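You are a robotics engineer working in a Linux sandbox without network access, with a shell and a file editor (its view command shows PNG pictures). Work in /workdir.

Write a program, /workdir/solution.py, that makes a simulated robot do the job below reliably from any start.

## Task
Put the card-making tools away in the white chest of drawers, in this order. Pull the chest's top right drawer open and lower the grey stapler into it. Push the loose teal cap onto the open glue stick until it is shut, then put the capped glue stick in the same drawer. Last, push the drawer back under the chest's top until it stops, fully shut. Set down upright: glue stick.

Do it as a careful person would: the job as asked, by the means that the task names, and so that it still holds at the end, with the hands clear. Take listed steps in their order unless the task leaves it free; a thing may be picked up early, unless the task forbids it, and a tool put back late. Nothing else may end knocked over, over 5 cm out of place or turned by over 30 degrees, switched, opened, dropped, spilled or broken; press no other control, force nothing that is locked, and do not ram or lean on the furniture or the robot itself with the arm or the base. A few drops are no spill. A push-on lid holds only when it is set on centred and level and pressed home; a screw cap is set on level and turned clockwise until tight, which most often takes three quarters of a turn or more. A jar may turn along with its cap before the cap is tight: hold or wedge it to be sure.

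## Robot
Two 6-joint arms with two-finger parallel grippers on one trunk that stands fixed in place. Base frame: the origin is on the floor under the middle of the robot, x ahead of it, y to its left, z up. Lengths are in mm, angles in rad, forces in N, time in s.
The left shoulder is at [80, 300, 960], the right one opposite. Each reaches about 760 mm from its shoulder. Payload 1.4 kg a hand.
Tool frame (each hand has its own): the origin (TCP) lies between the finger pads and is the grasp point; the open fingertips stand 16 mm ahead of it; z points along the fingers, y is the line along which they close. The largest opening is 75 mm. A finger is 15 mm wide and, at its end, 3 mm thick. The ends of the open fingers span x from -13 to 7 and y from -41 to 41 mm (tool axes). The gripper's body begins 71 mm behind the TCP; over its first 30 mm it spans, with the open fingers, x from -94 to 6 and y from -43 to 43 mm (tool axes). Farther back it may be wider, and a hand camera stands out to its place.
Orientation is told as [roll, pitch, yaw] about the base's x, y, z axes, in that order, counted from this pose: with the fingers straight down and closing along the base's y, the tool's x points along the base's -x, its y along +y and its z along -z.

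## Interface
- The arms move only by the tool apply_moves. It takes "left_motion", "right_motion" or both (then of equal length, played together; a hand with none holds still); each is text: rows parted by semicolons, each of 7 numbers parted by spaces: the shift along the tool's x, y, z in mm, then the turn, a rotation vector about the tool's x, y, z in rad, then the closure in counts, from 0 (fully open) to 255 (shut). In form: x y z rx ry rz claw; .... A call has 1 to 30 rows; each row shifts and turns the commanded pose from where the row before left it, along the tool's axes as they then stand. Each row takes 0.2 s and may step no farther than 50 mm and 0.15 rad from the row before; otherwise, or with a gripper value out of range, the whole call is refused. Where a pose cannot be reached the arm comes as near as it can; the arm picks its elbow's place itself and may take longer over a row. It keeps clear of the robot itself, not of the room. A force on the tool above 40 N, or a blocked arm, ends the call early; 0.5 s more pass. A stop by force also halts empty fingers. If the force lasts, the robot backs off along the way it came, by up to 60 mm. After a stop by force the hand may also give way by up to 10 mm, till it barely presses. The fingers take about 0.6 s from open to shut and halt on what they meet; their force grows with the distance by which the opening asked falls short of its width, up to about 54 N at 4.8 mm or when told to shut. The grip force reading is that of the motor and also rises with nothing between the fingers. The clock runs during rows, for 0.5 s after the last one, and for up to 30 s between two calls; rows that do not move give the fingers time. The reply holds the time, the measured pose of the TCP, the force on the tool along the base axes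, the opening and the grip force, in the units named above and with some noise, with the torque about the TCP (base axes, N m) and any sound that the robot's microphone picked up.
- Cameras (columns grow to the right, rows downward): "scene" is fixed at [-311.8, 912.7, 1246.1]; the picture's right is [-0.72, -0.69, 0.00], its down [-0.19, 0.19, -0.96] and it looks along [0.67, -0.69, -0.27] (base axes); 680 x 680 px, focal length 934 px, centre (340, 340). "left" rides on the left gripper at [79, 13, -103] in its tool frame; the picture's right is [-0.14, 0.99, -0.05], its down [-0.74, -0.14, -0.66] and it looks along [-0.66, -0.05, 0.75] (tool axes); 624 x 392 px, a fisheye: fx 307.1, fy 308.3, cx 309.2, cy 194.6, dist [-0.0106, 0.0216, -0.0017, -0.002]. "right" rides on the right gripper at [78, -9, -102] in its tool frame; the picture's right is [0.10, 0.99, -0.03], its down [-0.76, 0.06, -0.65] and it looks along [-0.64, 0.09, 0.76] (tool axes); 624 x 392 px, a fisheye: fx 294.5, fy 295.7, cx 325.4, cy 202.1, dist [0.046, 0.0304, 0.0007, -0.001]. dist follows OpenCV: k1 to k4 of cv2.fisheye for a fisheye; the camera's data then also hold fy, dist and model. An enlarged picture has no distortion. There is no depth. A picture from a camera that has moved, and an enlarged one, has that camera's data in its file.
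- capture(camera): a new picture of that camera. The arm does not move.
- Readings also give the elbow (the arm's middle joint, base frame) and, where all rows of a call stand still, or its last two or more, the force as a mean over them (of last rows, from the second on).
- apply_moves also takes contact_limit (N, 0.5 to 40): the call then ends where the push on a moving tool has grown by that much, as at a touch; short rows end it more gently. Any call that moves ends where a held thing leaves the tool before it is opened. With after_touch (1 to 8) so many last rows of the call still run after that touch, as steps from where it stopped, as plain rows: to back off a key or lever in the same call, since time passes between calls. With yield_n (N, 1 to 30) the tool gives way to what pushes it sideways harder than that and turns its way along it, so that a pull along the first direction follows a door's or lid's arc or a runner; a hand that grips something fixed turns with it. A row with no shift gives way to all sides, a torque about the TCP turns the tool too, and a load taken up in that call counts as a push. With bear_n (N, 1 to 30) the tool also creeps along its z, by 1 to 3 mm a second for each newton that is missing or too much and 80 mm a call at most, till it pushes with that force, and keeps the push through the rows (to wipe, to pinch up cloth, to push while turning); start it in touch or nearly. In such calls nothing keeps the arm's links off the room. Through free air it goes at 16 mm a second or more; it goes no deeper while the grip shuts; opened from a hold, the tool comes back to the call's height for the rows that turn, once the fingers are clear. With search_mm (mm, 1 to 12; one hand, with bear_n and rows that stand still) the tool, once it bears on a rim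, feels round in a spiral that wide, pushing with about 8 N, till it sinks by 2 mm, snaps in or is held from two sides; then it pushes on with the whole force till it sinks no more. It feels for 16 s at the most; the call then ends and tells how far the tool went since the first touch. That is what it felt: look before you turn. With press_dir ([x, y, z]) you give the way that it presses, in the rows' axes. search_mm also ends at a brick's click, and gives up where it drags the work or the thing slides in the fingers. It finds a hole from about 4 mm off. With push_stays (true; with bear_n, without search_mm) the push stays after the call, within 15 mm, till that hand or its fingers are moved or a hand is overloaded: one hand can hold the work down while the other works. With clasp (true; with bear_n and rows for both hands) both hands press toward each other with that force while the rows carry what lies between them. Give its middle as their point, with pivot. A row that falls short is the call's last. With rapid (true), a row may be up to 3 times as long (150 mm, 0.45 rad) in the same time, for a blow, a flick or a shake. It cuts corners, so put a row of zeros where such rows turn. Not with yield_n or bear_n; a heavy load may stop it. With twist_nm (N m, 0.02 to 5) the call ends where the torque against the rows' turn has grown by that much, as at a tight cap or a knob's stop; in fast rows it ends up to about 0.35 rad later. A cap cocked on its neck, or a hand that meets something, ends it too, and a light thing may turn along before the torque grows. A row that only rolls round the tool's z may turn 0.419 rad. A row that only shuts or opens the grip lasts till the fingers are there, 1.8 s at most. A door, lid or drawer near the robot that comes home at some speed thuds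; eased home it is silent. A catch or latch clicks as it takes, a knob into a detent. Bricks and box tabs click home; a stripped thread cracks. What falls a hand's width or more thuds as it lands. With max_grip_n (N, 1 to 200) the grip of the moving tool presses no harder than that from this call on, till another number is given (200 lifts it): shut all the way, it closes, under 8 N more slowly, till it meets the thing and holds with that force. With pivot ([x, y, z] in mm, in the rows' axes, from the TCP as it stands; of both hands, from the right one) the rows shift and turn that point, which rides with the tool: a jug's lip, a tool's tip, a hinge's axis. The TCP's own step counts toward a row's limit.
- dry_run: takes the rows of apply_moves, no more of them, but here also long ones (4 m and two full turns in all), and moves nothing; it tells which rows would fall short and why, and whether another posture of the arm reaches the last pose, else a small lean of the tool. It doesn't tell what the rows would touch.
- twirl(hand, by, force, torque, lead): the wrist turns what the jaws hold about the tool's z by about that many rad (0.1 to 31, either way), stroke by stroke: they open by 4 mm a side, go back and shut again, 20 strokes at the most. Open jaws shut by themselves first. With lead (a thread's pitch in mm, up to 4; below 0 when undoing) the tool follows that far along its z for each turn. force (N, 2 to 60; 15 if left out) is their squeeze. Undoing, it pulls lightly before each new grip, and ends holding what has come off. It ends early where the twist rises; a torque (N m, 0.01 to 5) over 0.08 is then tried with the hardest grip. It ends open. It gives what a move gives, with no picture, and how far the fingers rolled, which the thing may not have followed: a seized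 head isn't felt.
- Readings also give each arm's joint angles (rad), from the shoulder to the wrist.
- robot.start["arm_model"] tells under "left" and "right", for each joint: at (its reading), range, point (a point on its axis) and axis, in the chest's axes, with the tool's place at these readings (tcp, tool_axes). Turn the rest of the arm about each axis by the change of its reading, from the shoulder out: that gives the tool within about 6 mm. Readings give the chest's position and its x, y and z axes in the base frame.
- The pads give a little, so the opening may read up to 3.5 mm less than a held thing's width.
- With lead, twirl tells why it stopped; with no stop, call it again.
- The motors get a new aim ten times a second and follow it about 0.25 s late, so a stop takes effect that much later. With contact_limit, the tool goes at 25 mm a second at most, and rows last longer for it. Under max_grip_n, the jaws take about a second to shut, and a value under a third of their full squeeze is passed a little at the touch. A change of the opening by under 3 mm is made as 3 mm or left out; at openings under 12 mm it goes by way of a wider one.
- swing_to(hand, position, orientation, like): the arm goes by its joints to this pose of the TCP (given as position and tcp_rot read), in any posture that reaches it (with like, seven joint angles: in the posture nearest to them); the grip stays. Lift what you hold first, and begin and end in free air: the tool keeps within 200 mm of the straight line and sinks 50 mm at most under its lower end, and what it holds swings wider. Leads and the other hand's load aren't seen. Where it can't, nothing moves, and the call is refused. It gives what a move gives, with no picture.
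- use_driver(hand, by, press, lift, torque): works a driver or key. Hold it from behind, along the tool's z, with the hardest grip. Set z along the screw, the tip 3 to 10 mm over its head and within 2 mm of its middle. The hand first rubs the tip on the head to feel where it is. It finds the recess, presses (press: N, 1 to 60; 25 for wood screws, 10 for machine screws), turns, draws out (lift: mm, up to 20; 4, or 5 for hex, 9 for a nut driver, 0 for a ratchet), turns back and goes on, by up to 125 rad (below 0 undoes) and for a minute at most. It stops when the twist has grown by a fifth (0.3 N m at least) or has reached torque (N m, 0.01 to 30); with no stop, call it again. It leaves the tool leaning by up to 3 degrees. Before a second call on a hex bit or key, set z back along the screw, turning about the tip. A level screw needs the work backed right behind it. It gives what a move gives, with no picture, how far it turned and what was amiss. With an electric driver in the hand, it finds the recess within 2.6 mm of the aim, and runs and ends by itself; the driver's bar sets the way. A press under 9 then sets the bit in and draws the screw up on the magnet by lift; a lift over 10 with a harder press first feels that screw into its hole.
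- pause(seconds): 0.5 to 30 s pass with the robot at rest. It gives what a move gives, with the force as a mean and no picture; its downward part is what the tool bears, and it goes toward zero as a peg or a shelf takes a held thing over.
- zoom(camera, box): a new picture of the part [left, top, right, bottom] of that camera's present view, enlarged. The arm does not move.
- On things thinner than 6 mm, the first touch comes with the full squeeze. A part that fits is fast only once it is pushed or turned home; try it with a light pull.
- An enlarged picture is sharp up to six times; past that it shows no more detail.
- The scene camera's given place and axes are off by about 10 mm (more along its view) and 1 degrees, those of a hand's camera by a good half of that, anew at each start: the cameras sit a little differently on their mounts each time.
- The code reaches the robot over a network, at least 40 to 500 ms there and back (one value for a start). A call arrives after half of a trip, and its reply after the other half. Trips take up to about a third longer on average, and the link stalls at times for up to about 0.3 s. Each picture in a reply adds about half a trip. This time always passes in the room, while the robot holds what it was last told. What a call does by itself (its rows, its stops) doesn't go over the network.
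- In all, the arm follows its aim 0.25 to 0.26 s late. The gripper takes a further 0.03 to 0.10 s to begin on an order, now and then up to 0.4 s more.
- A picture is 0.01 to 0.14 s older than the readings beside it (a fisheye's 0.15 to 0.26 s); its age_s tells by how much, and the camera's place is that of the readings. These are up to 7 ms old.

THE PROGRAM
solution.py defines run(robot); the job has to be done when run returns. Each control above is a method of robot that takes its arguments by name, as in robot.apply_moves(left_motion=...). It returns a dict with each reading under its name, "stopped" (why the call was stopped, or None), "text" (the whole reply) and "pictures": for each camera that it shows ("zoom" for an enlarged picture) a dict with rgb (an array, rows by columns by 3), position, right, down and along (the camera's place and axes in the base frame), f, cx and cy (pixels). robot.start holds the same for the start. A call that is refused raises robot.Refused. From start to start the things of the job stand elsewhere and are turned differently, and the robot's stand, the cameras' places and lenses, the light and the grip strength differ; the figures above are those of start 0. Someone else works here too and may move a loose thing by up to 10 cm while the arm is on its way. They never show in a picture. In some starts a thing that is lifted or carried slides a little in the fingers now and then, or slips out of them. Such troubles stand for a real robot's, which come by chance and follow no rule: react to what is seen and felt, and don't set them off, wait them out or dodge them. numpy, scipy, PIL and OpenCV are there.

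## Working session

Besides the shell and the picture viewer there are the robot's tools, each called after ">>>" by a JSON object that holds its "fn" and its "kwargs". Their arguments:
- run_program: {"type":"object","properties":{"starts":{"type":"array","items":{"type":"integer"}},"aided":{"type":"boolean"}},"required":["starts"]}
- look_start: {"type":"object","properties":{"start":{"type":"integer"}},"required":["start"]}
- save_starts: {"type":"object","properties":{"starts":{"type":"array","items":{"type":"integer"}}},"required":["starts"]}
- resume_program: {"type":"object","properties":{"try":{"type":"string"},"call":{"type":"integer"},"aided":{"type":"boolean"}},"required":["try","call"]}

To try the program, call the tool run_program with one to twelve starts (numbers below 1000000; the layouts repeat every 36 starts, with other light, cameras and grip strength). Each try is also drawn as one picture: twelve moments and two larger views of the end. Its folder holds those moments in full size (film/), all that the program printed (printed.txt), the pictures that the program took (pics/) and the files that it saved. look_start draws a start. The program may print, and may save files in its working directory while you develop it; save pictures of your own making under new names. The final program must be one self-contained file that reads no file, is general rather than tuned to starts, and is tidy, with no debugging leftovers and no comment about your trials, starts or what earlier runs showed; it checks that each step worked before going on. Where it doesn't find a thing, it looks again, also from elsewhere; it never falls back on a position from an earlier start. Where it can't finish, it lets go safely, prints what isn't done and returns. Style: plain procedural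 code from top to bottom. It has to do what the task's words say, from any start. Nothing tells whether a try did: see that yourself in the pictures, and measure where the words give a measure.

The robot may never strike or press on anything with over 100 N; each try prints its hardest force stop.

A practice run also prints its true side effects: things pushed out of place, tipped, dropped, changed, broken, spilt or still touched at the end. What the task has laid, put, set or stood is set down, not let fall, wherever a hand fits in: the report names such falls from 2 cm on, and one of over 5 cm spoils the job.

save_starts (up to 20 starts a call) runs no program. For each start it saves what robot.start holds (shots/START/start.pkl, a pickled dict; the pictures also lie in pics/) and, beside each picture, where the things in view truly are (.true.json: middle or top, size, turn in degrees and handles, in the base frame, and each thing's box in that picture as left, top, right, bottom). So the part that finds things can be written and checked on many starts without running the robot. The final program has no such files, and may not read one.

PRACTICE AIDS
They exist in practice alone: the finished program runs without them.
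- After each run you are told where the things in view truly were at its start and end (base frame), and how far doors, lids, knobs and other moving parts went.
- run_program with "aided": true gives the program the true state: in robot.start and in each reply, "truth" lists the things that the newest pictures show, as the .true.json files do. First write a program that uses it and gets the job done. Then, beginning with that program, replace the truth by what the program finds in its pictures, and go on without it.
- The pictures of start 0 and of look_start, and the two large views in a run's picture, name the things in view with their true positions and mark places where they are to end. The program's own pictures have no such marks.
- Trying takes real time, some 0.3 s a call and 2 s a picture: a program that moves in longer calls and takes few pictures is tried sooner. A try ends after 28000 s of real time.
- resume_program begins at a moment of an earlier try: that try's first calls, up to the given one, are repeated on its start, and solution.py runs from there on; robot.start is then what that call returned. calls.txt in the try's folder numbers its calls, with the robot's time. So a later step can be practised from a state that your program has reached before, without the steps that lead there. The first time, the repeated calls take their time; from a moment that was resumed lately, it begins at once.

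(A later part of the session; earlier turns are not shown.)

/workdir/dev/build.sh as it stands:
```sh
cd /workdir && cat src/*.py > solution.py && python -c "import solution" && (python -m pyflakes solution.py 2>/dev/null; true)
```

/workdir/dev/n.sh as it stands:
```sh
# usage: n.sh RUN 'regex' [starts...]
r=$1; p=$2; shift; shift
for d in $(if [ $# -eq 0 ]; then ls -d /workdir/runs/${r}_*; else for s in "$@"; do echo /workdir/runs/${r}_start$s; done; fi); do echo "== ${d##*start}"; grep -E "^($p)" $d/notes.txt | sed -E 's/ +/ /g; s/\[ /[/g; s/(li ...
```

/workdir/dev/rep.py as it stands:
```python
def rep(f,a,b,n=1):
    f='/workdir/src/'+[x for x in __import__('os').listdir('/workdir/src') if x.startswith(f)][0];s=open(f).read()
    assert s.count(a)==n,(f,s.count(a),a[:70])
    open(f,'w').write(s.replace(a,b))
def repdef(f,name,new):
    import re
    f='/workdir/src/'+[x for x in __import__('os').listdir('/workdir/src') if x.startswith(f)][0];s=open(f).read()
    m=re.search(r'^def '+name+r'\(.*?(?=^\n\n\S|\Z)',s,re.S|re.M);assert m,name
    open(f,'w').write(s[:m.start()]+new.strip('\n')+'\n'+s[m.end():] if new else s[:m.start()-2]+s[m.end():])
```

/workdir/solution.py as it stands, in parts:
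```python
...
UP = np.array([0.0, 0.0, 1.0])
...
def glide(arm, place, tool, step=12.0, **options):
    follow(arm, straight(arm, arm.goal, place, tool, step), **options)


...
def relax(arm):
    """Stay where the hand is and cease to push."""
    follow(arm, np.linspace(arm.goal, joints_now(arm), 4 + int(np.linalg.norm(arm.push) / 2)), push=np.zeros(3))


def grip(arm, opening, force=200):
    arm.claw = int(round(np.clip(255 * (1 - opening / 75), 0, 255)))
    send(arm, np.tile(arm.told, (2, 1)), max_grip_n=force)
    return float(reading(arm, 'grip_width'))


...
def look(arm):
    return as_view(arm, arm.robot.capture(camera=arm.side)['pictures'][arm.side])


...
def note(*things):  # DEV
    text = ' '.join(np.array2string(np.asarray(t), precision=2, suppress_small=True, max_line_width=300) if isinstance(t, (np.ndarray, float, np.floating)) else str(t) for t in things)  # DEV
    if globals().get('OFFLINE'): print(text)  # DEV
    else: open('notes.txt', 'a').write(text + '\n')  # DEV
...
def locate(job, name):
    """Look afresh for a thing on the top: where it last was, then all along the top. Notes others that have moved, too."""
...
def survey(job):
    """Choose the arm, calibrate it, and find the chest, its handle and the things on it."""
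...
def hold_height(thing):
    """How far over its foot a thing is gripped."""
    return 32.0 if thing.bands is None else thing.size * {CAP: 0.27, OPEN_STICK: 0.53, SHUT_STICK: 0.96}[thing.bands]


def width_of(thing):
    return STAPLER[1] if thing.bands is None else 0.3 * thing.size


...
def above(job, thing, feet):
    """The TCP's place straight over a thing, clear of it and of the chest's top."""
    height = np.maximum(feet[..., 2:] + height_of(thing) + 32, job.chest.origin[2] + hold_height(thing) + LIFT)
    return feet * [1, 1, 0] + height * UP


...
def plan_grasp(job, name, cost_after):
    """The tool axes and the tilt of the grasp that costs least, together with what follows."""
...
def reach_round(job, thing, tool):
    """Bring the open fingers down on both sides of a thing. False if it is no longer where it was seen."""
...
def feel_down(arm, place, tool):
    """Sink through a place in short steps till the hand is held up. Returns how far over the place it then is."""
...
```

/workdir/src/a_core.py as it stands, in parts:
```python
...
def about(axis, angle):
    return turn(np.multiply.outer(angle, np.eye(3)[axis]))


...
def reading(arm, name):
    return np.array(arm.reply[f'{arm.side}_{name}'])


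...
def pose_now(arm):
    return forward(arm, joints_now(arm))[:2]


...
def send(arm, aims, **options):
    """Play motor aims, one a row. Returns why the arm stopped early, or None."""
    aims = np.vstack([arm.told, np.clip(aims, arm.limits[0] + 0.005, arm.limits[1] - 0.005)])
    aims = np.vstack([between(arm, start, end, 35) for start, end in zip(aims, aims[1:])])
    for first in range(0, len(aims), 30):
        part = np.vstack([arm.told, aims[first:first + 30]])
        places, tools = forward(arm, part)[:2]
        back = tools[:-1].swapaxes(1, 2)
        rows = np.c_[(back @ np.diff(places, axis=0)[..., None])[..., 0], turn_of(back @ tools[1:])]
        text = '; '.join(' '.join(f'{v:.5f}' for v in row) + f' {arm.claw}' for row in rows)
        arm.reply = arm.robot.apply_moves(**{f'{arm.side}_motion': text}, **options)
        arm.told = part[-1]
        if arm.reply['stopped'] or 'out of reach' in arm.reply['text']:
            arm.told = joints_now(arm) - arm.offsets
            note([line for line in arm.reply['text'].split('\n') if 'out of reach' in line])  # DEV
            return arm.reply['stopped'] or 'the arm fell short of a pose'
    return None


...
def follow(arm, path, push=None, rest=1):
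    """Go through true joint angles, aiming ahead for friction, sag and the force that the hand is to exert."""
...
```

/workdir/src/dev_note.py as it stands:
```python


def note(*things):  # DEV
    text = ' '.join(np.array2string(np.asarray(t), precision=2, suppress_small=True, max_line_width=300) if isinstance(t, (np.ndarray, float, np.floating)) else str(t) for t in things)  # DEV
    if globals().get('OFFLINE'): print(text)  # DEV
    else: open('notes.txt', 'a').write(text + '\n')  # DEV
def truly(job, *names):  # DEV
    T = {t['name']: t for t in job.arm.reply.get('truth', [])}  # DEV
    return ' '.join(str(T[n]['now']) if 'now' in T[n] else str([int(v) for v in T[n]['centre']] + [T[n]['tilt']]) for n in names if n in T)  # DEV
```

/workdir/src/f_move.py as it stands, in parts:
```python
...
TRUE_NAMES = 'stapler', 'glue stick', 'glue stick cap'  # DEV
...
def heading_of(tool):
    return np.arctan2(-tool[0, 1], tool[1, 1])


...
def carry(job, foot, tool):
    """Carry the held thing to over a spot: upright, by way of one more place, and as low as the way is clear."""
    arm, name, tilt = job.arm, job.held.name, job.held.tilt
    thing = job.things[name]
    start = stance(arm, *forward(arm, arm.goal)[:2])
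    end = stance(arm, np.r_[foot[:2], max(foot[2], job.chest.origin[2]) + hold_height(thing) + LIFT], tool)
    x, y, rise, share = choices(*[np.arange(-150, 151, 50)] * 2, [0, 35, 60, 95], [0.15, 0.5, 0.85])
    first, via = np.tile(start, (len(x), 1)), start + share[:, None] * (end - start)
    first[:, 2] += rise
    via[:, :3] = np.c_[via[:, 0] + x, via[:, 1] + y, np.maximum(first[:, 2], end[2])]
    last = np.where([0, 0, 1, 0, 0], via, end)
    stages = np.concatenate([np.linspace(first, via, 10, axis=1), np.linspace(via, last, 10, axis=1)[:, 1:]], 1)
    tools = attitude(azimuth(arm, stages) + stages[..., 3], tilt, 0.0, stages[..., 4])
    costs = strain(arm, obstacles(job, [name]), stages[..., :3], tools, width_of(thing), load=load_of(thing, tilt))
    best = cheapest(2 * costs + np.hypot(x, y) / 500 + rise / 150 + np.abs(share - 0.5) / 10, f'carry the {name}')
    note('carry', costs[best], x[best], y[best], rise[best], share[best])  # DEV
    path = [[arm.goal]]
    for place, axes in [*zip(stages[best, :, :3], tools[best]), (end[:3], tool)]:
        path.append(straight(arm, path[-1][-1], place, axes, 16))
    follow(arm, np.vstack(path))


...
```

```bash
cd /workdir; W=130 sh dev/n.sh 018 'move|gripped|lifted|put|carry|feel|down|MISHAP|IN DR' 107 109 | head -30; W=170 sh dev/n.sh 018 'move|gripped|lifted|line up|lowered|wiggled|press|in hand|pull|MISH' 106 | head -42
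```

```text
== 107
move stapler 0.1 0.61 0.74
gripped 34.6 [-1.24 -0.43 0.91]
lifted [499 446 873 1] [483 577 879 0] [323 556 851 0]
put 0.13 0.1 [0 140 -50.] 0.29
carry 0.02 0 0 0 0.5
feel [34.9 32.8 32 31.7]
MISHAP stow_stapler the stapler does not come to rest where it should [498 98 696 2] [483 577 879 0]
put 0.21 0.1 [-259 339 107.] 0.76
carry 0 0 0 0 0.5
feel [45.8 43.3 39.4 37.6 36.5 32.1 28.2 25.5 21 16.1 9.7 6.1 -0.8 -4.6 -5.3]
down [99.35 69.49 -34.66] [355 343 818 12] [483 577 879 0] [323 556 851 0]
MISHAP stow_stapler the stapler is not to be seen [112 584 9 0] [483 577 879 0] [323 556 851 0]
MISHAP stow_stapler the stapler is not to be seen [112 584 9 0] [483 577 879 0] [323 556 851 0]
MISHAP stow_stapler the stapler is not to be seen [112 584 9 0] [483 577 879 0] [323 556 851 0]
MISHAP stow_stapler the stapler is not to be seen [112 584 9 0] [483 577 879 0] [323 556 851 0]
== 109
move stapler 0.4 0.06 0.61
gripped 34.7 [-0.96 0.21 -1.46]
lifted [444 480 872 1] [333 534 880 0] [267 521 851 0]
put 0.55 0.4 [39 170 -50.] 0.41
carry 0.02 0 0 0 0.5
feel [31 30.6 30.4 30.2]
MISHAP stow_stapler the stapler does not come to rest where it should [541 93 697 9] [333 534 880 0]
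put 0.26 0.4 [-219 333.5 107 ] 0.96
carry 0.01 0 0 0 0.5
MISHAP let go stopped in row 25 (left hand): the held thing left the tool; the commanded pose is now the measured one
put 0.55 0.4 [39 170 -50.] 0.41
carry 0 0 0 0 0.5
feel [18 14.3 10.1 6.1 1.1 -3.8 -5.5 -10.6 -12 -15.3 -17.3 -17.7 -18 ]
== 106
pull 0.07 [0 -2 2.] 0.2 1.1 1.1 240.
move stapler 0.4 0.24 0.72
gripped 34.6 [0.76 1.02 -1.21]
lifted [574 472 874 0] [500 540 877 0] [341 551 851 0]
move glue stick 0.6 0.16 0.43
gripped 22.9 [-2.12 -0.08 -3.17]
lifted [584 134 697 0] [499 538 900 1] [341 551 851 0]
in hand 0.67 [5.48 -0.56 0.03] 0.08 [584 134 697 0] [427 470 899 1] [341 551 851 0]
move cap 0.3 0.02 0.02
gripped 23.5 [0.14 2.1 -0.73]
lifted [584 134 697 0] [432 472 877 0] [341 549 873 1]
line up 0.79 [-0.56 -1.58 0 ] 24.83 true [-3.6 -0.6 84 1 0 ]
line up 0.8 [-3.14 1.56 0 ] 10.26 true [-4.5 2.1 68 0 0 ]
line up 0.77 [0.83 -1.88 0 ] 8.21 true [-1.3 -0.5 67 0 0 ]
line up 0.78 [-0.98 1.72 0 ] 5.08 true [-3.2 2.6 63 0 0 ]
line up 0.79 [0.62 0.36 0 ] 8.65 true [-1.4 1.7 67 1 0 ]
lowered 0.1 [0 0 51 0 0.] [0.1 0.3 1.9]
wiggled 0.27 [0.8 1.8 36 2 2 ] [-4.9 -0.6 -0.8]
press 3 0.3 [2.12 1.46 1.99] [1.3 0.5 35 2 1 ] [-4.4 -0.7 2 ]
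press 6 0.31 [1.23 1.16 0.72] [1.3 0.5 35 2 2 ] [1.4 1.9 8.4]
press 9 0.32 [2.35 2.37 0.88] [0.9 -0.4 34 2 0 ] [-3.9 -1.3 8.3]
press 12 0.32 [2.96 2.27 0.69] [0.9 -0.4 34 2 0 ] [-2.2 0.2 12.6]
press 15 0.34 [2.68 1.58 1.31] [0.9 -0.4 33 2 1 ] [-1.4 0.7 17.3]
press 18 0.35 [2.79 1.88 0.5 ] [0.9 -0.4 33 2 1 ] [-1.6 -0.4 19 ]
press 21 0.35 [3.89 1.89 0.48] [0.9 -0.4 33 2 0 ] [-2 -0.5 21.5]
press 24 0.39 [5.14 2.91 2.97] [0.9 -0.4 33 2 0 ] [-1.8 -0.8 24.5]
press 27 0.43 [5.89 2.83 3.48] [0.9 -0.4 33 2 0 ] [-3 -1.2 27.3]
press 30 0.44 [6.2 3.13 0.8 ] [0.9 -0.4 33 1 0 ] [-1.1 -0.2 32 ]
pressed 0.31 [0.9 -0.4 33 1 1 ]
in hand 0.77 [3.83 0.12 -2.02] 0.06 [584 134 697 0] [429 468 877 2] [430 468 911 2]
in hand 0.74 [1.03 0.83 -5.17] 0.04 [584 134 697 0] [429 468 887 2] [430 468 921 2]
pull [1.03 0.83 -5.17]
press 3 0.32 [1.66 1.07 1.7 ] [1.3 0.5 34 2 2 ] [-0.6 0 6.2]
press 6 0.33 [1.87 1.27 0.5 ] [1.3 0.5 34 2 2 ] [1.1 1.1 9.3]
press 9 0.33 [2.37 1.47 0.19] [1.3 0.5 34 2 2 ] [0.4 1.6 10.8]
press 12 0.34 [2.48 1.48 0.5 ] [1.3 0.5 34 2 1 ] [-0.7 -0.4 14.3]
press 15 0.35 [2.59 1.48 0.7 ] [1.3 0.5 34 1 1 ] [-1.4 -1.4 16.2]
press 18 0.35 [2.5 1.38 0.5 ] [0.4 0.9 34 2 1 ] [-2.5 -1 18.4]
press 21 0.36 [3 0.89 0.39] [0.4 0.9 34 1 1 ] [-2.6 0.2 21.5]
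press 24 0.4 [4.65 2.31 3.26] [0.4 0.9 33 1 1 ] [-2 -0.8 24.5]
press 27 0.44 [5.9 2.93 3.18] [0 0 33 1 1.] [-3.8 -0.3 26.8]
```

View /workdir/runs/018_start109/film.png

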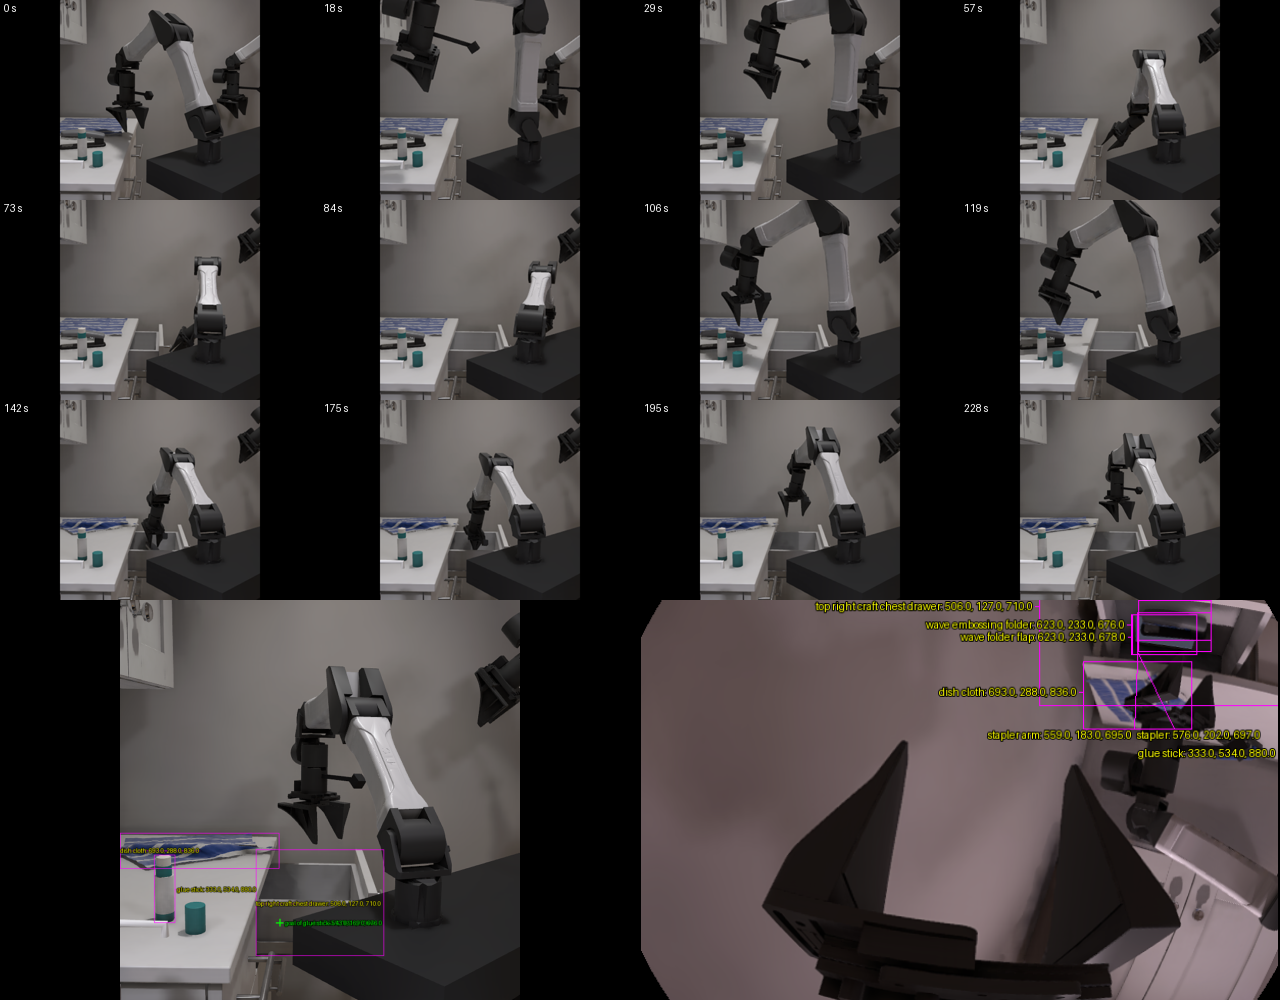

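```bash
cd /workdir && sed -n 70,95p runs/018_start109/calls.txt | cut -c1-140; W=100 sh dev/n.sh 018 'feel|IN DR|pull \[' 105 108 112 115; cd dev; python - <<'E'
from rep import *
rep('a_',"        arm.told = part[-1]\n","        arm.told = part[-1]\n        trace(arm)  # DEV\n")
open('/workdir/src/dev_note.py','a').write('''def trace(arm):  # DEV
    p, R = pose_now(arm); r = arm.reply  # DEV
    for t in r.get('truth', []):  # DEV
        if t['name'] in TRUE_NAMES and np.linalg.norm(t['centre'] - p) < 90 and arm.claw == 255:  # DEV
            open('trace.txt', 'a').write('%.1f %s z%.0f %s tilt %s w%s f%s %s\\n' % (r['t'], t['name'], p[2], ((t['centre'] - p) @ about(2, heading_of(R))).round(), t['tilt'], reading(arm, 'grip_width'), reading(arm, 'grip_force'), reading(arm, 'ft_force').round()))  # DEV
''')
rep('f_',"    follow(arm, np.vstack(path))\n","    for part in np.array_split(np.vstack(path), 5): follow(arm, part, rest=0)\n")
E
sh build.sh
```

```text
70 127.2 s apply_moves
71 134.4 s apply_moves
72 137.1 s apply_moves
73 141.9 s apply_moves
74 143.2 s apply_moves
75 144.4 s apply_moves
76 145.7 s apply_moves
77 152.4 s apply_moves
78 159.1 s apply_moves
79 164.8 s apply_moves
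80 169.5 s apply_moves
81 170.7 s apply_moves
82 172.0 s apply_moves
83 173.3 s apply_moves
84 174.5 s apply_moves
85 175.8 s apply_moves
86 177.1 s apply_moves
87 178.3 s apply_moves
88 179.6 s apply_moves
89 180.9 s apply_moves
90 182.1 s apply_moves
91 183.4 s apply_moves
92 184.7 s apply_moves
93 186.3 s apply_moves
94 187.8 s apply_moves
95 193.3 s apply_moves
== 105
feel [20.2 15.9 11.3 7 3.9 2.9 2.5]
IN DRAWER 0.3
feel [18.6 12.9 9.5 4.6 0.5 -3 -3.3 -3.5]
pull [0.78 0.31 -1.83]
feel [16.4 12.4 8.6 4.1 -0.1 -2 -2.5 -2.9]
IN DRAWER 0.4 0.53
== 108
feel [18.3 13.5 9.5 6.8 6.4 5.8]
IN DRAWER 0.46
pull [0.17 -0.01 -0.88]
feel [15.9 12.6 7.7 5.1 -0.4 -0.6 -1 -1 ]
IN DRAWER 0.43 0.41
== 112
feel [17.2 13.2 7.2 5.9 5.7 5.2]
IN DRAWER 0.58
pull [0.95 0.98 -2.07]
feel [17.1 14 9.6 6 1.5 -0.4 -0.6 -0.9]
IN DRAWER 0.43 0.86
== 115
feel [18.5 15 11.1 5.5 3.5 3.2 2.7]
IN DRAWER 0.46
pull [-0.07 0.03 -0.43]
feel [15.9 12.5 8.1 5.5 -0.1 -1.9 -2.3 -2.8]
IN DRAWER 0.41 0.9
```

>>> {"fn": "run_program", "kwargs": {"starts": [109,107], "aided": true}}

```text
start 109: the program ran to its end; ended at 416 s after 235 calls; force stops 0; side effects: none; picture: runs/019_start109/film.png
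truly, at the start (base frame, mm): top right craft chest drawer middle [657.0, 298.0, 710.0], slid to 0.0 (shut 0.0, open 333.0); stapler middle [445.0, 478.0, 848.0], turned -115.0 degrees; glue stick middle [333.0, 534.0, 880.0], turned -63.0 degrees; stapler arm middle [444.0, 477.0, 873.0], turned to -0.0 degrees (shut 0.0, open 9.0); glue stick cap middle [267.0, 521.0, 851.0], turned -17.0 degrees; top left craft chest drawer middle [390.0, 536.0, 710.0], slid to 0.0 (shut 0.0, open 333.0); dish cloth middle [687.0, 329.0, 833.0], its own corners [[466.0, 307.0, 833.0], [702.0, 116.0, 834.0], [898.0, 348.0, 833.0], [663.0, 539.0, 835.0]], 100% lying open; hole punch lever middle [581.0, 573.0, 886.0], turned to -0.0 degrees (shut 0.0, open 16.0); hole punch middle [580.0, 583.0, 850.0], turned 6.0 degrees; second left craft chest drawer middle [390.0, 536.0, 536.0], slid to 0.0 (shut 0.0, open 333.0); second right craft chest drawer middle [657.0, 298.0, 536.0], slid to 0.0 (shut 0.0, open 333.0)
truly, at the end (base frame, mm): top right craft chest drawer middle [657.0, 298.0, 710.0], slid to 0.0 (shut 0.0, open 333.0); stapler middle [658.0, 250.0, 695.0], turned 113.0 degrees; glue stick middle [550.0, 311.0, 724.0], turned -177.0 degrees; glue stick cap middle [550.0, 311.0, 762.0], turned -122.0 degrees; hole punch lever middle [581.0, 573.0, 886.0], turned to -0.0 degrees (shut 0.0, open 16.0); top left craft chest drawer middle [390.0, 536.0, 710.0], slid to 0.0 (shut 0.0, open 333.0); dish cloth middle [687.0, 329.0, 833.0], its own corners [[466.0, 307.0, 833.0], [702.0, 116.0, 834.0], [898.0, 348.0, 833.0], [663.0, 539.0, 835.0]], 100% lying open; hole punch middle [580.0, 583.0, 850.0], turned 6.0 degrees
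truly, parts that move: top right craft chest drawer slides from 0 (shut) to 333 (open) mm: 0 at the start, 0 to 231 on the way, 0 at the end; stapler arm turns from 0 (shut) to 9 (open) degrees: -0 at the start, -0 to -0 on the way, -0 at the end; top left craft chest drawer slides from 0 (shut) to 333 (open) mm: 0 at the start, 0 to 0 on the way, 0 at the end; hole punch lever turns from 0 (shut) to 16 (open) degrees: -0 at the start, -0 to -0 on the way, -0 at the end; second left craft chest drawer slides from 0 (shut) to 333 (open) mm: 0 at the start, 0 to 0 on the way, 0 at the end; second right craft chest drawer slides from 0 (shut) to 333 (open) mm: 0 at the start, 0 to 0 on the way, 0 at the end; dye pump slides from 0 (shut) to 13 (open) mm: -0 at the start, -0 to -0 on the way, -0 at the end; third right craft chest drawer slides from 0 (shut) to 333 (open) mm: 0 at the start, 0 to 0 on the way, 0 at the end

start 107: the program ran to its end; ended at 392 s after 197 calls; force stops 0; side effects: stapler arm is still touched; stapler is still touched; picture: runs/019_start107/film.png
truly, at the start (base frame, mm): top right craft chest drawer middle [691.0, 291.0, 711.0], slid to 0.0 (shut 0.0, open 333.0); stapler middle [500.0, 447.0, 849.0], turned 115.0 degrees; glue stick middle [483.0, 577.0, 879.0], turned -127.0 degrees; stapler arm middle [500.0, 448.0, 874.0], turned to -0.0 degrees (shut 0.0, open 9.0); glue stick cap middle [323.0, 556.0, 851.0], turned -103.0 degrees; top left craft chest drawer middle [450.0, 555.0, 711.0], slid to 0.0 (shut 0.0, open 333.0)
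truly, at the end (base frame, mm): top right craft chest drawer middle [525.0, 139.0, 711.0], slid to 225.2 (shut 0.0, open 333.0); stapler middle [408.0, 431.0, 907.0], turned 174.0 degrees; top right craft chest drawer inside top [566.0, 177.0, 677.0], turned -48.0 degrees; glue stick middle [483.0, 577.0, 879.0], turned -127.0 degrees; stapler arm middle [429.0, 430.0, 894.0], turned to -0.0 degrees (shut 0.0, open 9.0); glue stick cap middle [323.0, 556.0, 851.0], turned -103.0 degrees; top left craft chest drawer middle [450.0, 555.0, 711.0], slid to 0.0 (shut 0.0, open 333.0); hole punch lever middle [672.0, 563.0, 890.0], turned to -0.0 degrees (shut 0.0, open 16.0); hole punch middle [680.0, 570.0, 852.0], turned -48.0 degrees; dish cloth middle [724.0, 318.0, 834.0], its own corners [[502.0, 318.0, 835.0], [717.0, 105.0, 835.0], [935.0, 316.0, 834.0], [721.0, 529.0, 837.0]], 100% lying open; wave folder flap middle [611.0, 217.0, 679.0], turned to -0.0 degrees (shut 0.0, open 178.0); wave embossing folder middle [611.0, 217.0, 677.0], turned -45.0 degrees; second left craft chest drawer middle [450.0, 555.0, 537.0], slid to 0.0 (shut 0.0, open 333.0); dye pump middle [191.0, 734.0, 927.0], slid to -0.0 (shut 0.0, open 13.0); walnut dye bottle middle [202.0, 742.0, 834.0], turned -55.0 degrees; tea jug middle [300.0, 844.0, 823.0], turned 57.0 degrees
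truly, parts that move: top right craft chest drawer slides from 0 (shut) to 333 (open) mm: 0 at the start, 0 to 225.2 on the way, 225.2 at the end; stapler arm turns from 0 (shut) to 9 (open) degrees: -0 at the start, -0 to 0.1 on the way, -0 at the end; top left craft chest drawer slides from 0 (shut) to 333 (open) mm: 0 at the start, 0 to 0 on the way, 0 at the end; dye pump slides from 0 (shut) to 13 (open) mm: -0 at the start, -0 to -0 on the way, -0 at the end; hole punch lever turns from 0 (shut) to 16 (open) degrees: -0 at the start, -0 to -0 on the way, -0 at the end; second right craft chest drawer slides from 0 (shut) to 333 (open) mm: 0 at the start, 0 to 0 on the way, 0 at the end; third right craft chest drawer slides from 0 (shut) to 333 (open) mm: 0 at the start, 0 to 0 on the way, 0 at the end; second left craft chest drawer slides from 0 (shut) to 333 (open) mm: 0 at the start, 0 to 0 on the way, 0 at the end
MISHAP stow_stapler the stapler does not come to rest where it should
MISHAP let go the stapler does not come to rest where it should
MISHAP stow_stapler the stapler does not come to rest where it should
MISHAP let go the stapler does not come to rest where it should
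MISHAP stow_stapler the stapler does not come to rest where it should
MISHAP let go the stapler does not come to rest where it should
MISHAP stow_stapler the stapler does not come to rest where it should
MISHAP let go the stapler does not come to rest where it should
MISHAP stow_stapler the stapler does not come to rest where it should
MISHAP let go the stapler does not come to rest where it should
Not done: put the stapler in, cap the glue stick, put the glue stick in, shut the drawer, draw the hand back (the stapler does not come to rest where it should).
```

```bash
cd /workdir && for s in 109 107; do echo; head -22 runs/019_start$s/trace.txt | sed -E 's/ +/ /g'; done; grep -v stapler runs/019_start109/trace.txt | grep cap | sed -E 's/ +/ /g' | awk 'NR%4==0' | cut -c1-70; W=130 sh dev/n.sh 019 'move|feel' | head -12
```

```text
124.6 stapler z869 [ 2. -5. -21.] tilt 1 w34.7 f55.1 [-2. -2. -0.]
126.7 stapler z891 [ 1. -5. -22.] tilt 1 w34.7 f55.1 [-2. -1. -6.]
129.9 stapler z890 [ 4. -2. -21.] tilt 1 w34.7 f55.1 [ 1. 0. -3.]
132.6 stapler z892 [ 4. -1. -21.] tilt 1 w34.7 f54.5 [ 4. 0. -1.]
135.2 stapler z895 [ 4. 0. -21.] tilt 1 w34.7 f54.7 [-4. 1. -2.]
137.9 stapler z895 [ 4. 2. -21.] tilt 1 w34.7 f55.2 [-6. 3. -3.]
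140.6 stapler z897 [ 2. 2. -22.] tilt 1 w34.7 f54.3 [-6. 3. -4.]
141.7 stapler z895 [ 3. 2. -21.] tilt 0 w34.7 f54.4 [-7. 1. -3.]
146.3 stapler z730 [ 3. 2. -22.] tilt 0 w34.7 f54.6 [-1. 0. -2.]
147.6 stapler z727 [ 3. 1. -21.] tilt 1 w34.7 f54.7 [-0. -1. -1.]
148.9 stapler z721 [ 3. 2. -21.] tilt 0 w34.7 f54.7 [-7. 3. 1.]
150.2 stapler z717 [ 3. 2. -21.] tilt 0 w34.7 f54.6 [-2. 0. 0.]
151.5 stapler z716 [ 3. 3. -21.] tilt 0 w34.7 f54.8 [-5. 2. 1.]
152.7 stapler z716 [ 3. 3. -21.] tilt 0 w34.7 f54.4 [-6. 2. 3.]
154.0 stapler z716 [ 3. 2. -21.] tilt 0 w34.7 f54.5 [-3. 1. 4.]
155.9 stapler z716 [ 3. 1. -21.] tilt 0 w34.7 f54.8 [-3. 1. -1.]
194.5 glue stick z881 [ 1. -3. -1.] tilt 0 w26.1 f16.3 [-2. -3. -0.]
194.5 glue stick cap z881 [-51. 38. -30.] tilt 0 w26.1 f16.3 [-2. -3. -0.]
196.6 glue stick z905 [ 2. -3. -1.] tilt 0 w26.1 f16.0 [ 3. 3. -1.]
196.6 glue stick cap z905 [-51. 38. -54.] tilt 0 w26.1 f16.0 [ 3. 3. -1.]
198.5 glue stick z905 [ 2. -1. -0.] tilt 1 w26.1 f16.1 [-1. 0. -1.]
198.5 glue stick cap z905 [-47. 48. -54.] tilt 0 w26.1 f16.1 [-1. 0. -1.]

124.2 stapler z865 [ -3. -6. -15.] tilt 2 w34.3 f59.9 [ 5. 1. -0.]
126.0 stapler z892 [ -1. -8. -42.] tilt 4 w36.2 f59.8 [-2. -1. 0.]
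130.1 stapler z893 [ 5. -6. -41.] tilt 6 w35.9 f60.2 [-4. -1. -4.]
133.1 stapler z895 [ 10. -2. -40.] tilt 9 w35.9 f60.2 [-6. -1. -3.]
136.1 stapler z895 [ 12. 5. -40.] tilt 11 w35.9 f59.7 [-8. 0. -3.]
139.0 stapler z896 [ 10. 11. -42.] tilt 13 w35.6 f60.6 [ 5. -1. -1.]
141.9 stapler z895 [ 7. 18. -42.] tilt 16 w35.6 f59.7 [-7. 3. -4.]
143.0 stapler z894 [ 7. 18. -42.] tilt 16 w35.6 f60.1 [-7. 3. -2.]
147.7 stapler z741 [ 9. 18. -41.] tilt 16 w35.9 f60.0 [-4. 2. 5.]
149.0 stapler z740 [ 9. 19. -40.] tilt 16 w35.6 f59.9 [-5. 2. 8.]
150.3 stapler z740 [ 9. 18. -40.] tilt 16 w35.9 f60.0 [-5. 2. 9.]
151.6 stapler z739 [ 9. 18. -39.] tilt 16 w35.9 f59.8 [-7. 3. 10.]
158.3 stapler z877 [ 8. 18. -43.] tilt 16 w35.6 f60.0 [ 0. 0. -4.]
161.2 stapler z879 [ 8. 14. -42.] tilt 15 w35.6 f60.5 [ 8. -3. -1.]
163.5 stapler z885 [ 9. 11. -42.] tilt 13 w35.6 f59.8 [ 4. -4. -2.]
165.8 stapler z888 [ 9. 2. -42.] tilt 5 w35.6 f59.8 [ 4. -10. -2.]
168.2 stapler z902 [-10. -9. -35.] tilt 36 w35.6 f59.7 [-4. -9. 3.]
170.3 stapler z914 [-15. -11. -30.] tilt 46 w35.4 f60.3 [-6. -9. 6.]
171.3 stapler z918 [-20. -13. -26.] tilt 57 w35.4 f60.4 [-12. -11. 8.]
172.4 stapler z916 [-19. -13. -25.] tilt 57 w35.4 f60.3 [ -7. -10. 13.]
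173.5 stapler z916 [-19. -13. -25.] tilt 57 w35.4 f60.2 [-4. -7. 14.]
174.6 stapler z916 [-19. -12. -25.] tilt 57 w35.4 f60.0 [-3. -9. 14.]
246.6 glue stick cap z857 [ 5. -4. -6.] tilt 0 w26.5 f55.4 [2. 1. 0.]
253.5 glue stick cap z973 [ 6. -1. -5.] tilt 0 w26.5 f54.2 [ 0. 0. -2.
259.6 glue stick cap z958 [ 5. -1. -5.] tilt 0 w26.5 f55.6 [-0. 2. 2.]
266.1 glue stick cap z954 [ 5. -1. -5.] tilt 0 w26.5 f54.2 [1. 1. 1.]
281.7 glue stick cap z924 [ 6. -2. -5.] tilt 1 w26.5 f54.9 [-0. -0. 3.
287.6 glue stick cap z921 [ 6. -3. -3.] tilt 0 w26.5 f54.6 [-2. -1. 15
293.5 glue stick cap z914 [10. -4. 4.] tilt 0 w26.5 f55.7 [-0. -1. 31.
301.4 glue stick cap z923 [ 6. -2. -5.] tilt 0 w26.5 f55.3 [-1. 0. -1.
311.5 glue stick cap z969 [ 5. -0. -5.] tilt 1 w26.5 f55.1 [-0. -1. 0.
322.3 glue stick cap z780 [ 5. 2. -5.] tilt 1 w26.5 f55.1 [ 0. -0. 1.]
327.4 glue stick cap z766 [ 5. 2. -4.] tilt 1 w26.5 f54.8 [-2. 0. 4.]
== 107
move stapler 0.1 0.61 0.75
feel [33.8 33.4 32.8 32.5]
feel [46 45.8 44.5 44.3]
feel [69.3 68.8 68.6 68.2]
feel [37.5 37.4 37.3 37 ]
feel [45.9 45.6 45.2 44.8]
feel [38.1 37.9 37.7 37.6]
feel [47 46.6 46.5 46.2]
feel [39.4 39.3 39.1 39.2]
feel [46 45.6 45.1 44.8]
feel [39.2 39.1 38.9 38.7]
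```

```bash
cd /workdir && cat > dev/e10.py <<'E'


import pickle
def run(robot):
    job=SimpleNamespace(robot=robot,things={},clutter=[],sizes=(78,85,92),on_top=['stapler','glue stick','cap'],held=None,log=[],mishaps=0)
    try:
        survey(job);arm=job.arm
        for name in ['stapler']*3+['glue stick']*2+['cap']*2:
            while True:
                thing=locate(job,name);tool,tilt=plan_grasp(job,name,lambda t:0)
                if reach_round(job,thing,tool):break
            place=thing.foot+hold_height(thing)*UP;glide(arm,place,tool,8);grip(arm,0,20 if 'stick' in name else 200)
            V=[look(arm)];open('trace.txt','a').write('--\n')
            try:
                for h,d in ((10,0),(20,0),(27,0),(27,8),(30,-8),(30,8),(30,0)):
                    glide(arm,place+h*UP+d*tool[:,1],tool,4)
                    if h>20 and d==0:V.append(look(arm))
            except Failed as e:print(name,e)
            for v in V:v.light=v.blue=v.teal=v.tint=v.black=None
            job.log.append((name,V))
            if reading(arm,'grip_width')>10:feel_down(arm,place+8*UP,tool);relax(arm)
            grip(arm,width_of(thing)+25);glide(arm,above(job,thing,thing.foot),tool)
    except Failed as e:print('FAILED',e);note('FAILED',e)
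    job.arm.robot=job.robot=job.idle_arm.robot=None;job.survey=None;pickle.dump(job,open('log.pkl','wb'))
E
cat src/*.py dev/e10.py > solution.py
```

```text
(no output)
```

>>> {"fn": "run_program", "kwargs": {"starts": [109,107], "aided": true}}

```text
start 109: the program ran to its end; ended at 400 s after 266 calls; force stops 0; side effects: none; picture: runs/020_start109/film.png
truly, at the start (base frame, mm): top right craft chest drawer middle [657.0, 298.0, 710.0], slid to 0.0 (shut 0.0, open 333.0); stapler middle [445.0, 478.0, 848.0], turned -115.0 degrees; glue stick middle [333.0, 534.0, 880.0], turned -63.0 degrees; stapler arm middle [444.0, 477.0, 873.0], turned to -0.0 degrees (shut 0.0, open 9.0); glue stick cap middle [267.0, 521.0, 851.0], turned -17.0 degrees; top left craft chest drawer middle [390.0, 536.0, 710.0], slid to 0.0 (shut 0.0, open 333.0); dish cloth middle [687.0, 329.0, 833.0], its own corners [[466.0, 307.0, 833.0], [702.0, 116.0, 834.0], [898.0, 348.0, 833.0], [663.0, 539.0, 835.0]], 100% lying open; hole punch lever middle [581.0, 573.0, 886.0], turned to -0.0 degrees (shut 0.0, open 16.0); hole punch middle [580.0, 583.0, 850.0], turned 6.0 degrees; second left craft chest drawer middle [390.0, 536.0, 536.0], slid to 0.0 (shut 0.0, open 333.0); second right craft chest drawer middle [657.0, 298.0, 536.0], slid to 0.0 (shut 0.0, open 333.0)
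truly, at the end (base frame, mm): top right craft chest drawer middle [657.0, 298.0, 710.0], slid to 0.0 (shut 0.0, open 333.0); stapler middle [423.0, 476.0, 848.0], turned -112.0 degrees; glue stick middle [334.0, 539.0, 880.0], turned -66.0 degrees; glue stick cap middle [271.0, 527.0, 851.0], turned -16.0 degrees; stapler arm middle [423.0, 474.0, 873.0], turned to -0.0 degrees (shut 0.0, open 9.0); dye pump middle [130.0, 702.0, 926.0], slid to -0.0 (shut 0.0, open 13.0); top left craft chest drawer middle [390.0, 536.0, 710.0], slid to 0.0 (shut 0.0, open 333.0); walnut dye bottle middle [139.0, 712.0, 833.0], turned -42.0 degrees; tea jug middle [206.0, 800.0, 822.0], turned 50.0 degrees; hole punch lever middle [581.0, 573.0, 886.0], turned to -0.0 degrees (shut 0.0, open 16.0); hole punch middle [580.0, 583.0, 850.0], turned 6.0 degrees; second left craft chest drawer middle [390.0, 536.0, 536.0], slid to 0.0 (shut 0.0, open 333.0); mug middle [303.0, 893.0, 819.0], turned -64.0 degrees
truly, parts that move: top right craft chest drawer slides from 0 (shut) to 333 (open) mm: 0 at the start, 0 to 0 on the way, 0 at the end; stapler arm turns from 0 (shut) to 9 (open) degrees: -0 at the start, -0 to 0.9 on the way, -0 at the end; top left craft chest drawer slides from 0 (shut) to 333 (open) mm: 0 at the start, 0 to 0 on the way, 0 at the end; hole punch lever turns from 0 (shut) to 16 (open) degrees: -0 at the start, -0 to -0 on the way, -0 at the end; second left craft chest drawer slides from 0 (shut) to 333 (open) mm: 0 at the start, 0 to 0 on the way, 0 at the end; second right craft chest drawer slides from 0 (shut) to 333 (open) mm: 0 at the start, 0 to 0 on the way, 0 at the end; dye pump slides from 0 (shut) to 13 (open) mm: -0 at the start, -0 to -0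 on the way, -0 at the end

start 107: the program ran to its end; ended at 406 s after 263 calls; force stops 0; side effects: the hand isn't clear of glue stick/cap; picture: runs/020_start107/film.png
truly, at the start (base frame, mm): top right craft chest drawer middle [691.0, 291.0, 711.0], slid to 0.0 (shut 0.0, open 333.0); stapler middle [500.0, 447.0, 849.0], turned 115.0 degrees; glue stick middle [483.0, 577.0, 879.0], turned -127.0 degrees; stapler arm middle [500.0, 448.0, 874.0], turned to -0.0 degrees (shut 0.0, open 9.0); glue stick cap middle [323.0, 556.0, 851.0], turned -103.0 degrees; top left craft chest drawer middle [450.0, 555.0, 711.0], slid to 0.0 (shut 0.0, open 333.0)
truly, at the end (base frame, mm): top right craft chest drawer middle [691.0, 291.0, 711.0], slid to 0.0 (shut 0.0, open 333.0); stapler middle [477.0, 435.0, 849.0], turned 115.0 degrees; glue stick middle [491.0, 586.0, 879.0], turned -128.0 degrees; glue stick cap middle [322.0, 561.0, 851.0], turned -107.0 degrees; stapler arm middle [477.0, 437.0, 874.0], turned to -0.0 degrees (shut 0.0, open 9.0); dye pump middle [191.0, 734.0, 927.0], slid to -0.0 (shut 0.0, open 13.0); top left craft chest drawer middle [450.0, 555.0, 711.0], slid to 0.0 (shut 0.0, open 333.0); walnut dye bottle middle [202.0, 742.0, 834.0], turned -55.0 degrees; tea jug middle [300.0, 844.0, 823.0], turned 57.0 degrees; paper offcut middle [32.0, 568.0, 773.0], its own corners [[-9.0, 523.0, 773.0], [88.0, 594.0, 773.0], [73.0, 614.0, 773.0], [-23.0, 543.0, 773.0]], 100% lying open; card blank middle [34.0, 692.0, 773.0], its own corners [[-38.0, 703.0, 773.0], [49.0, 620.0, 773.0], [107.0, 681.0, 773.0], [20.0, 764.0, 773.0]], 100% lying open; hole punch lever middle [672.0, 563.0, 890.0], turned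 to -0.0 degrees (shut 0.0, open 16.0); hole punch middle [680.0, 570.0, 852.0], turned -48.0 degrees; mug middle [392.0, 911.0, 820.0], turned -75.0 degrees; second left craft chest drawer middle [450.0, 555.0, 537.0], slid to 0.0 (shut 0.0, open 333.0); wooden tray middle [95.0, 849.0, 785.0], turned -51.0 degrees
truly, parts that move: top right craft chest drawer slides from 0 (shut) to 333 (open) mm: 0 at the start, 0 to 0 on the way, 0 at the end; stapler arm turns from 0 (shut) to 9 (open) degrees: -0 at the start, -0 to 0.5 on the way, -0 at the end; top left craft chest drawer slides from 0 (shut) to 333 (open) mm: 0 at the start, 0 to 0 on the way, 0 at the end; dye pump slides from 0 (shut) to 13 (open) mm: -0 at the start, -0 to -0 on the way, -0 at the end; hole punch lever turns from 0 (shut) to 16 (open) degrees: -0 at the start, -0 to -0 on the way, -0 at the end; second left craft chest drawer slides from 0 (shut) to 333 (open) mm: 0 at the start, 0 to 0 on the way, 0 at the end; second right craft chest drawer slides from 0 (shut) to 333 (open) mm: 0 at the start, 0 to 0 on the way, 0 at the end
```

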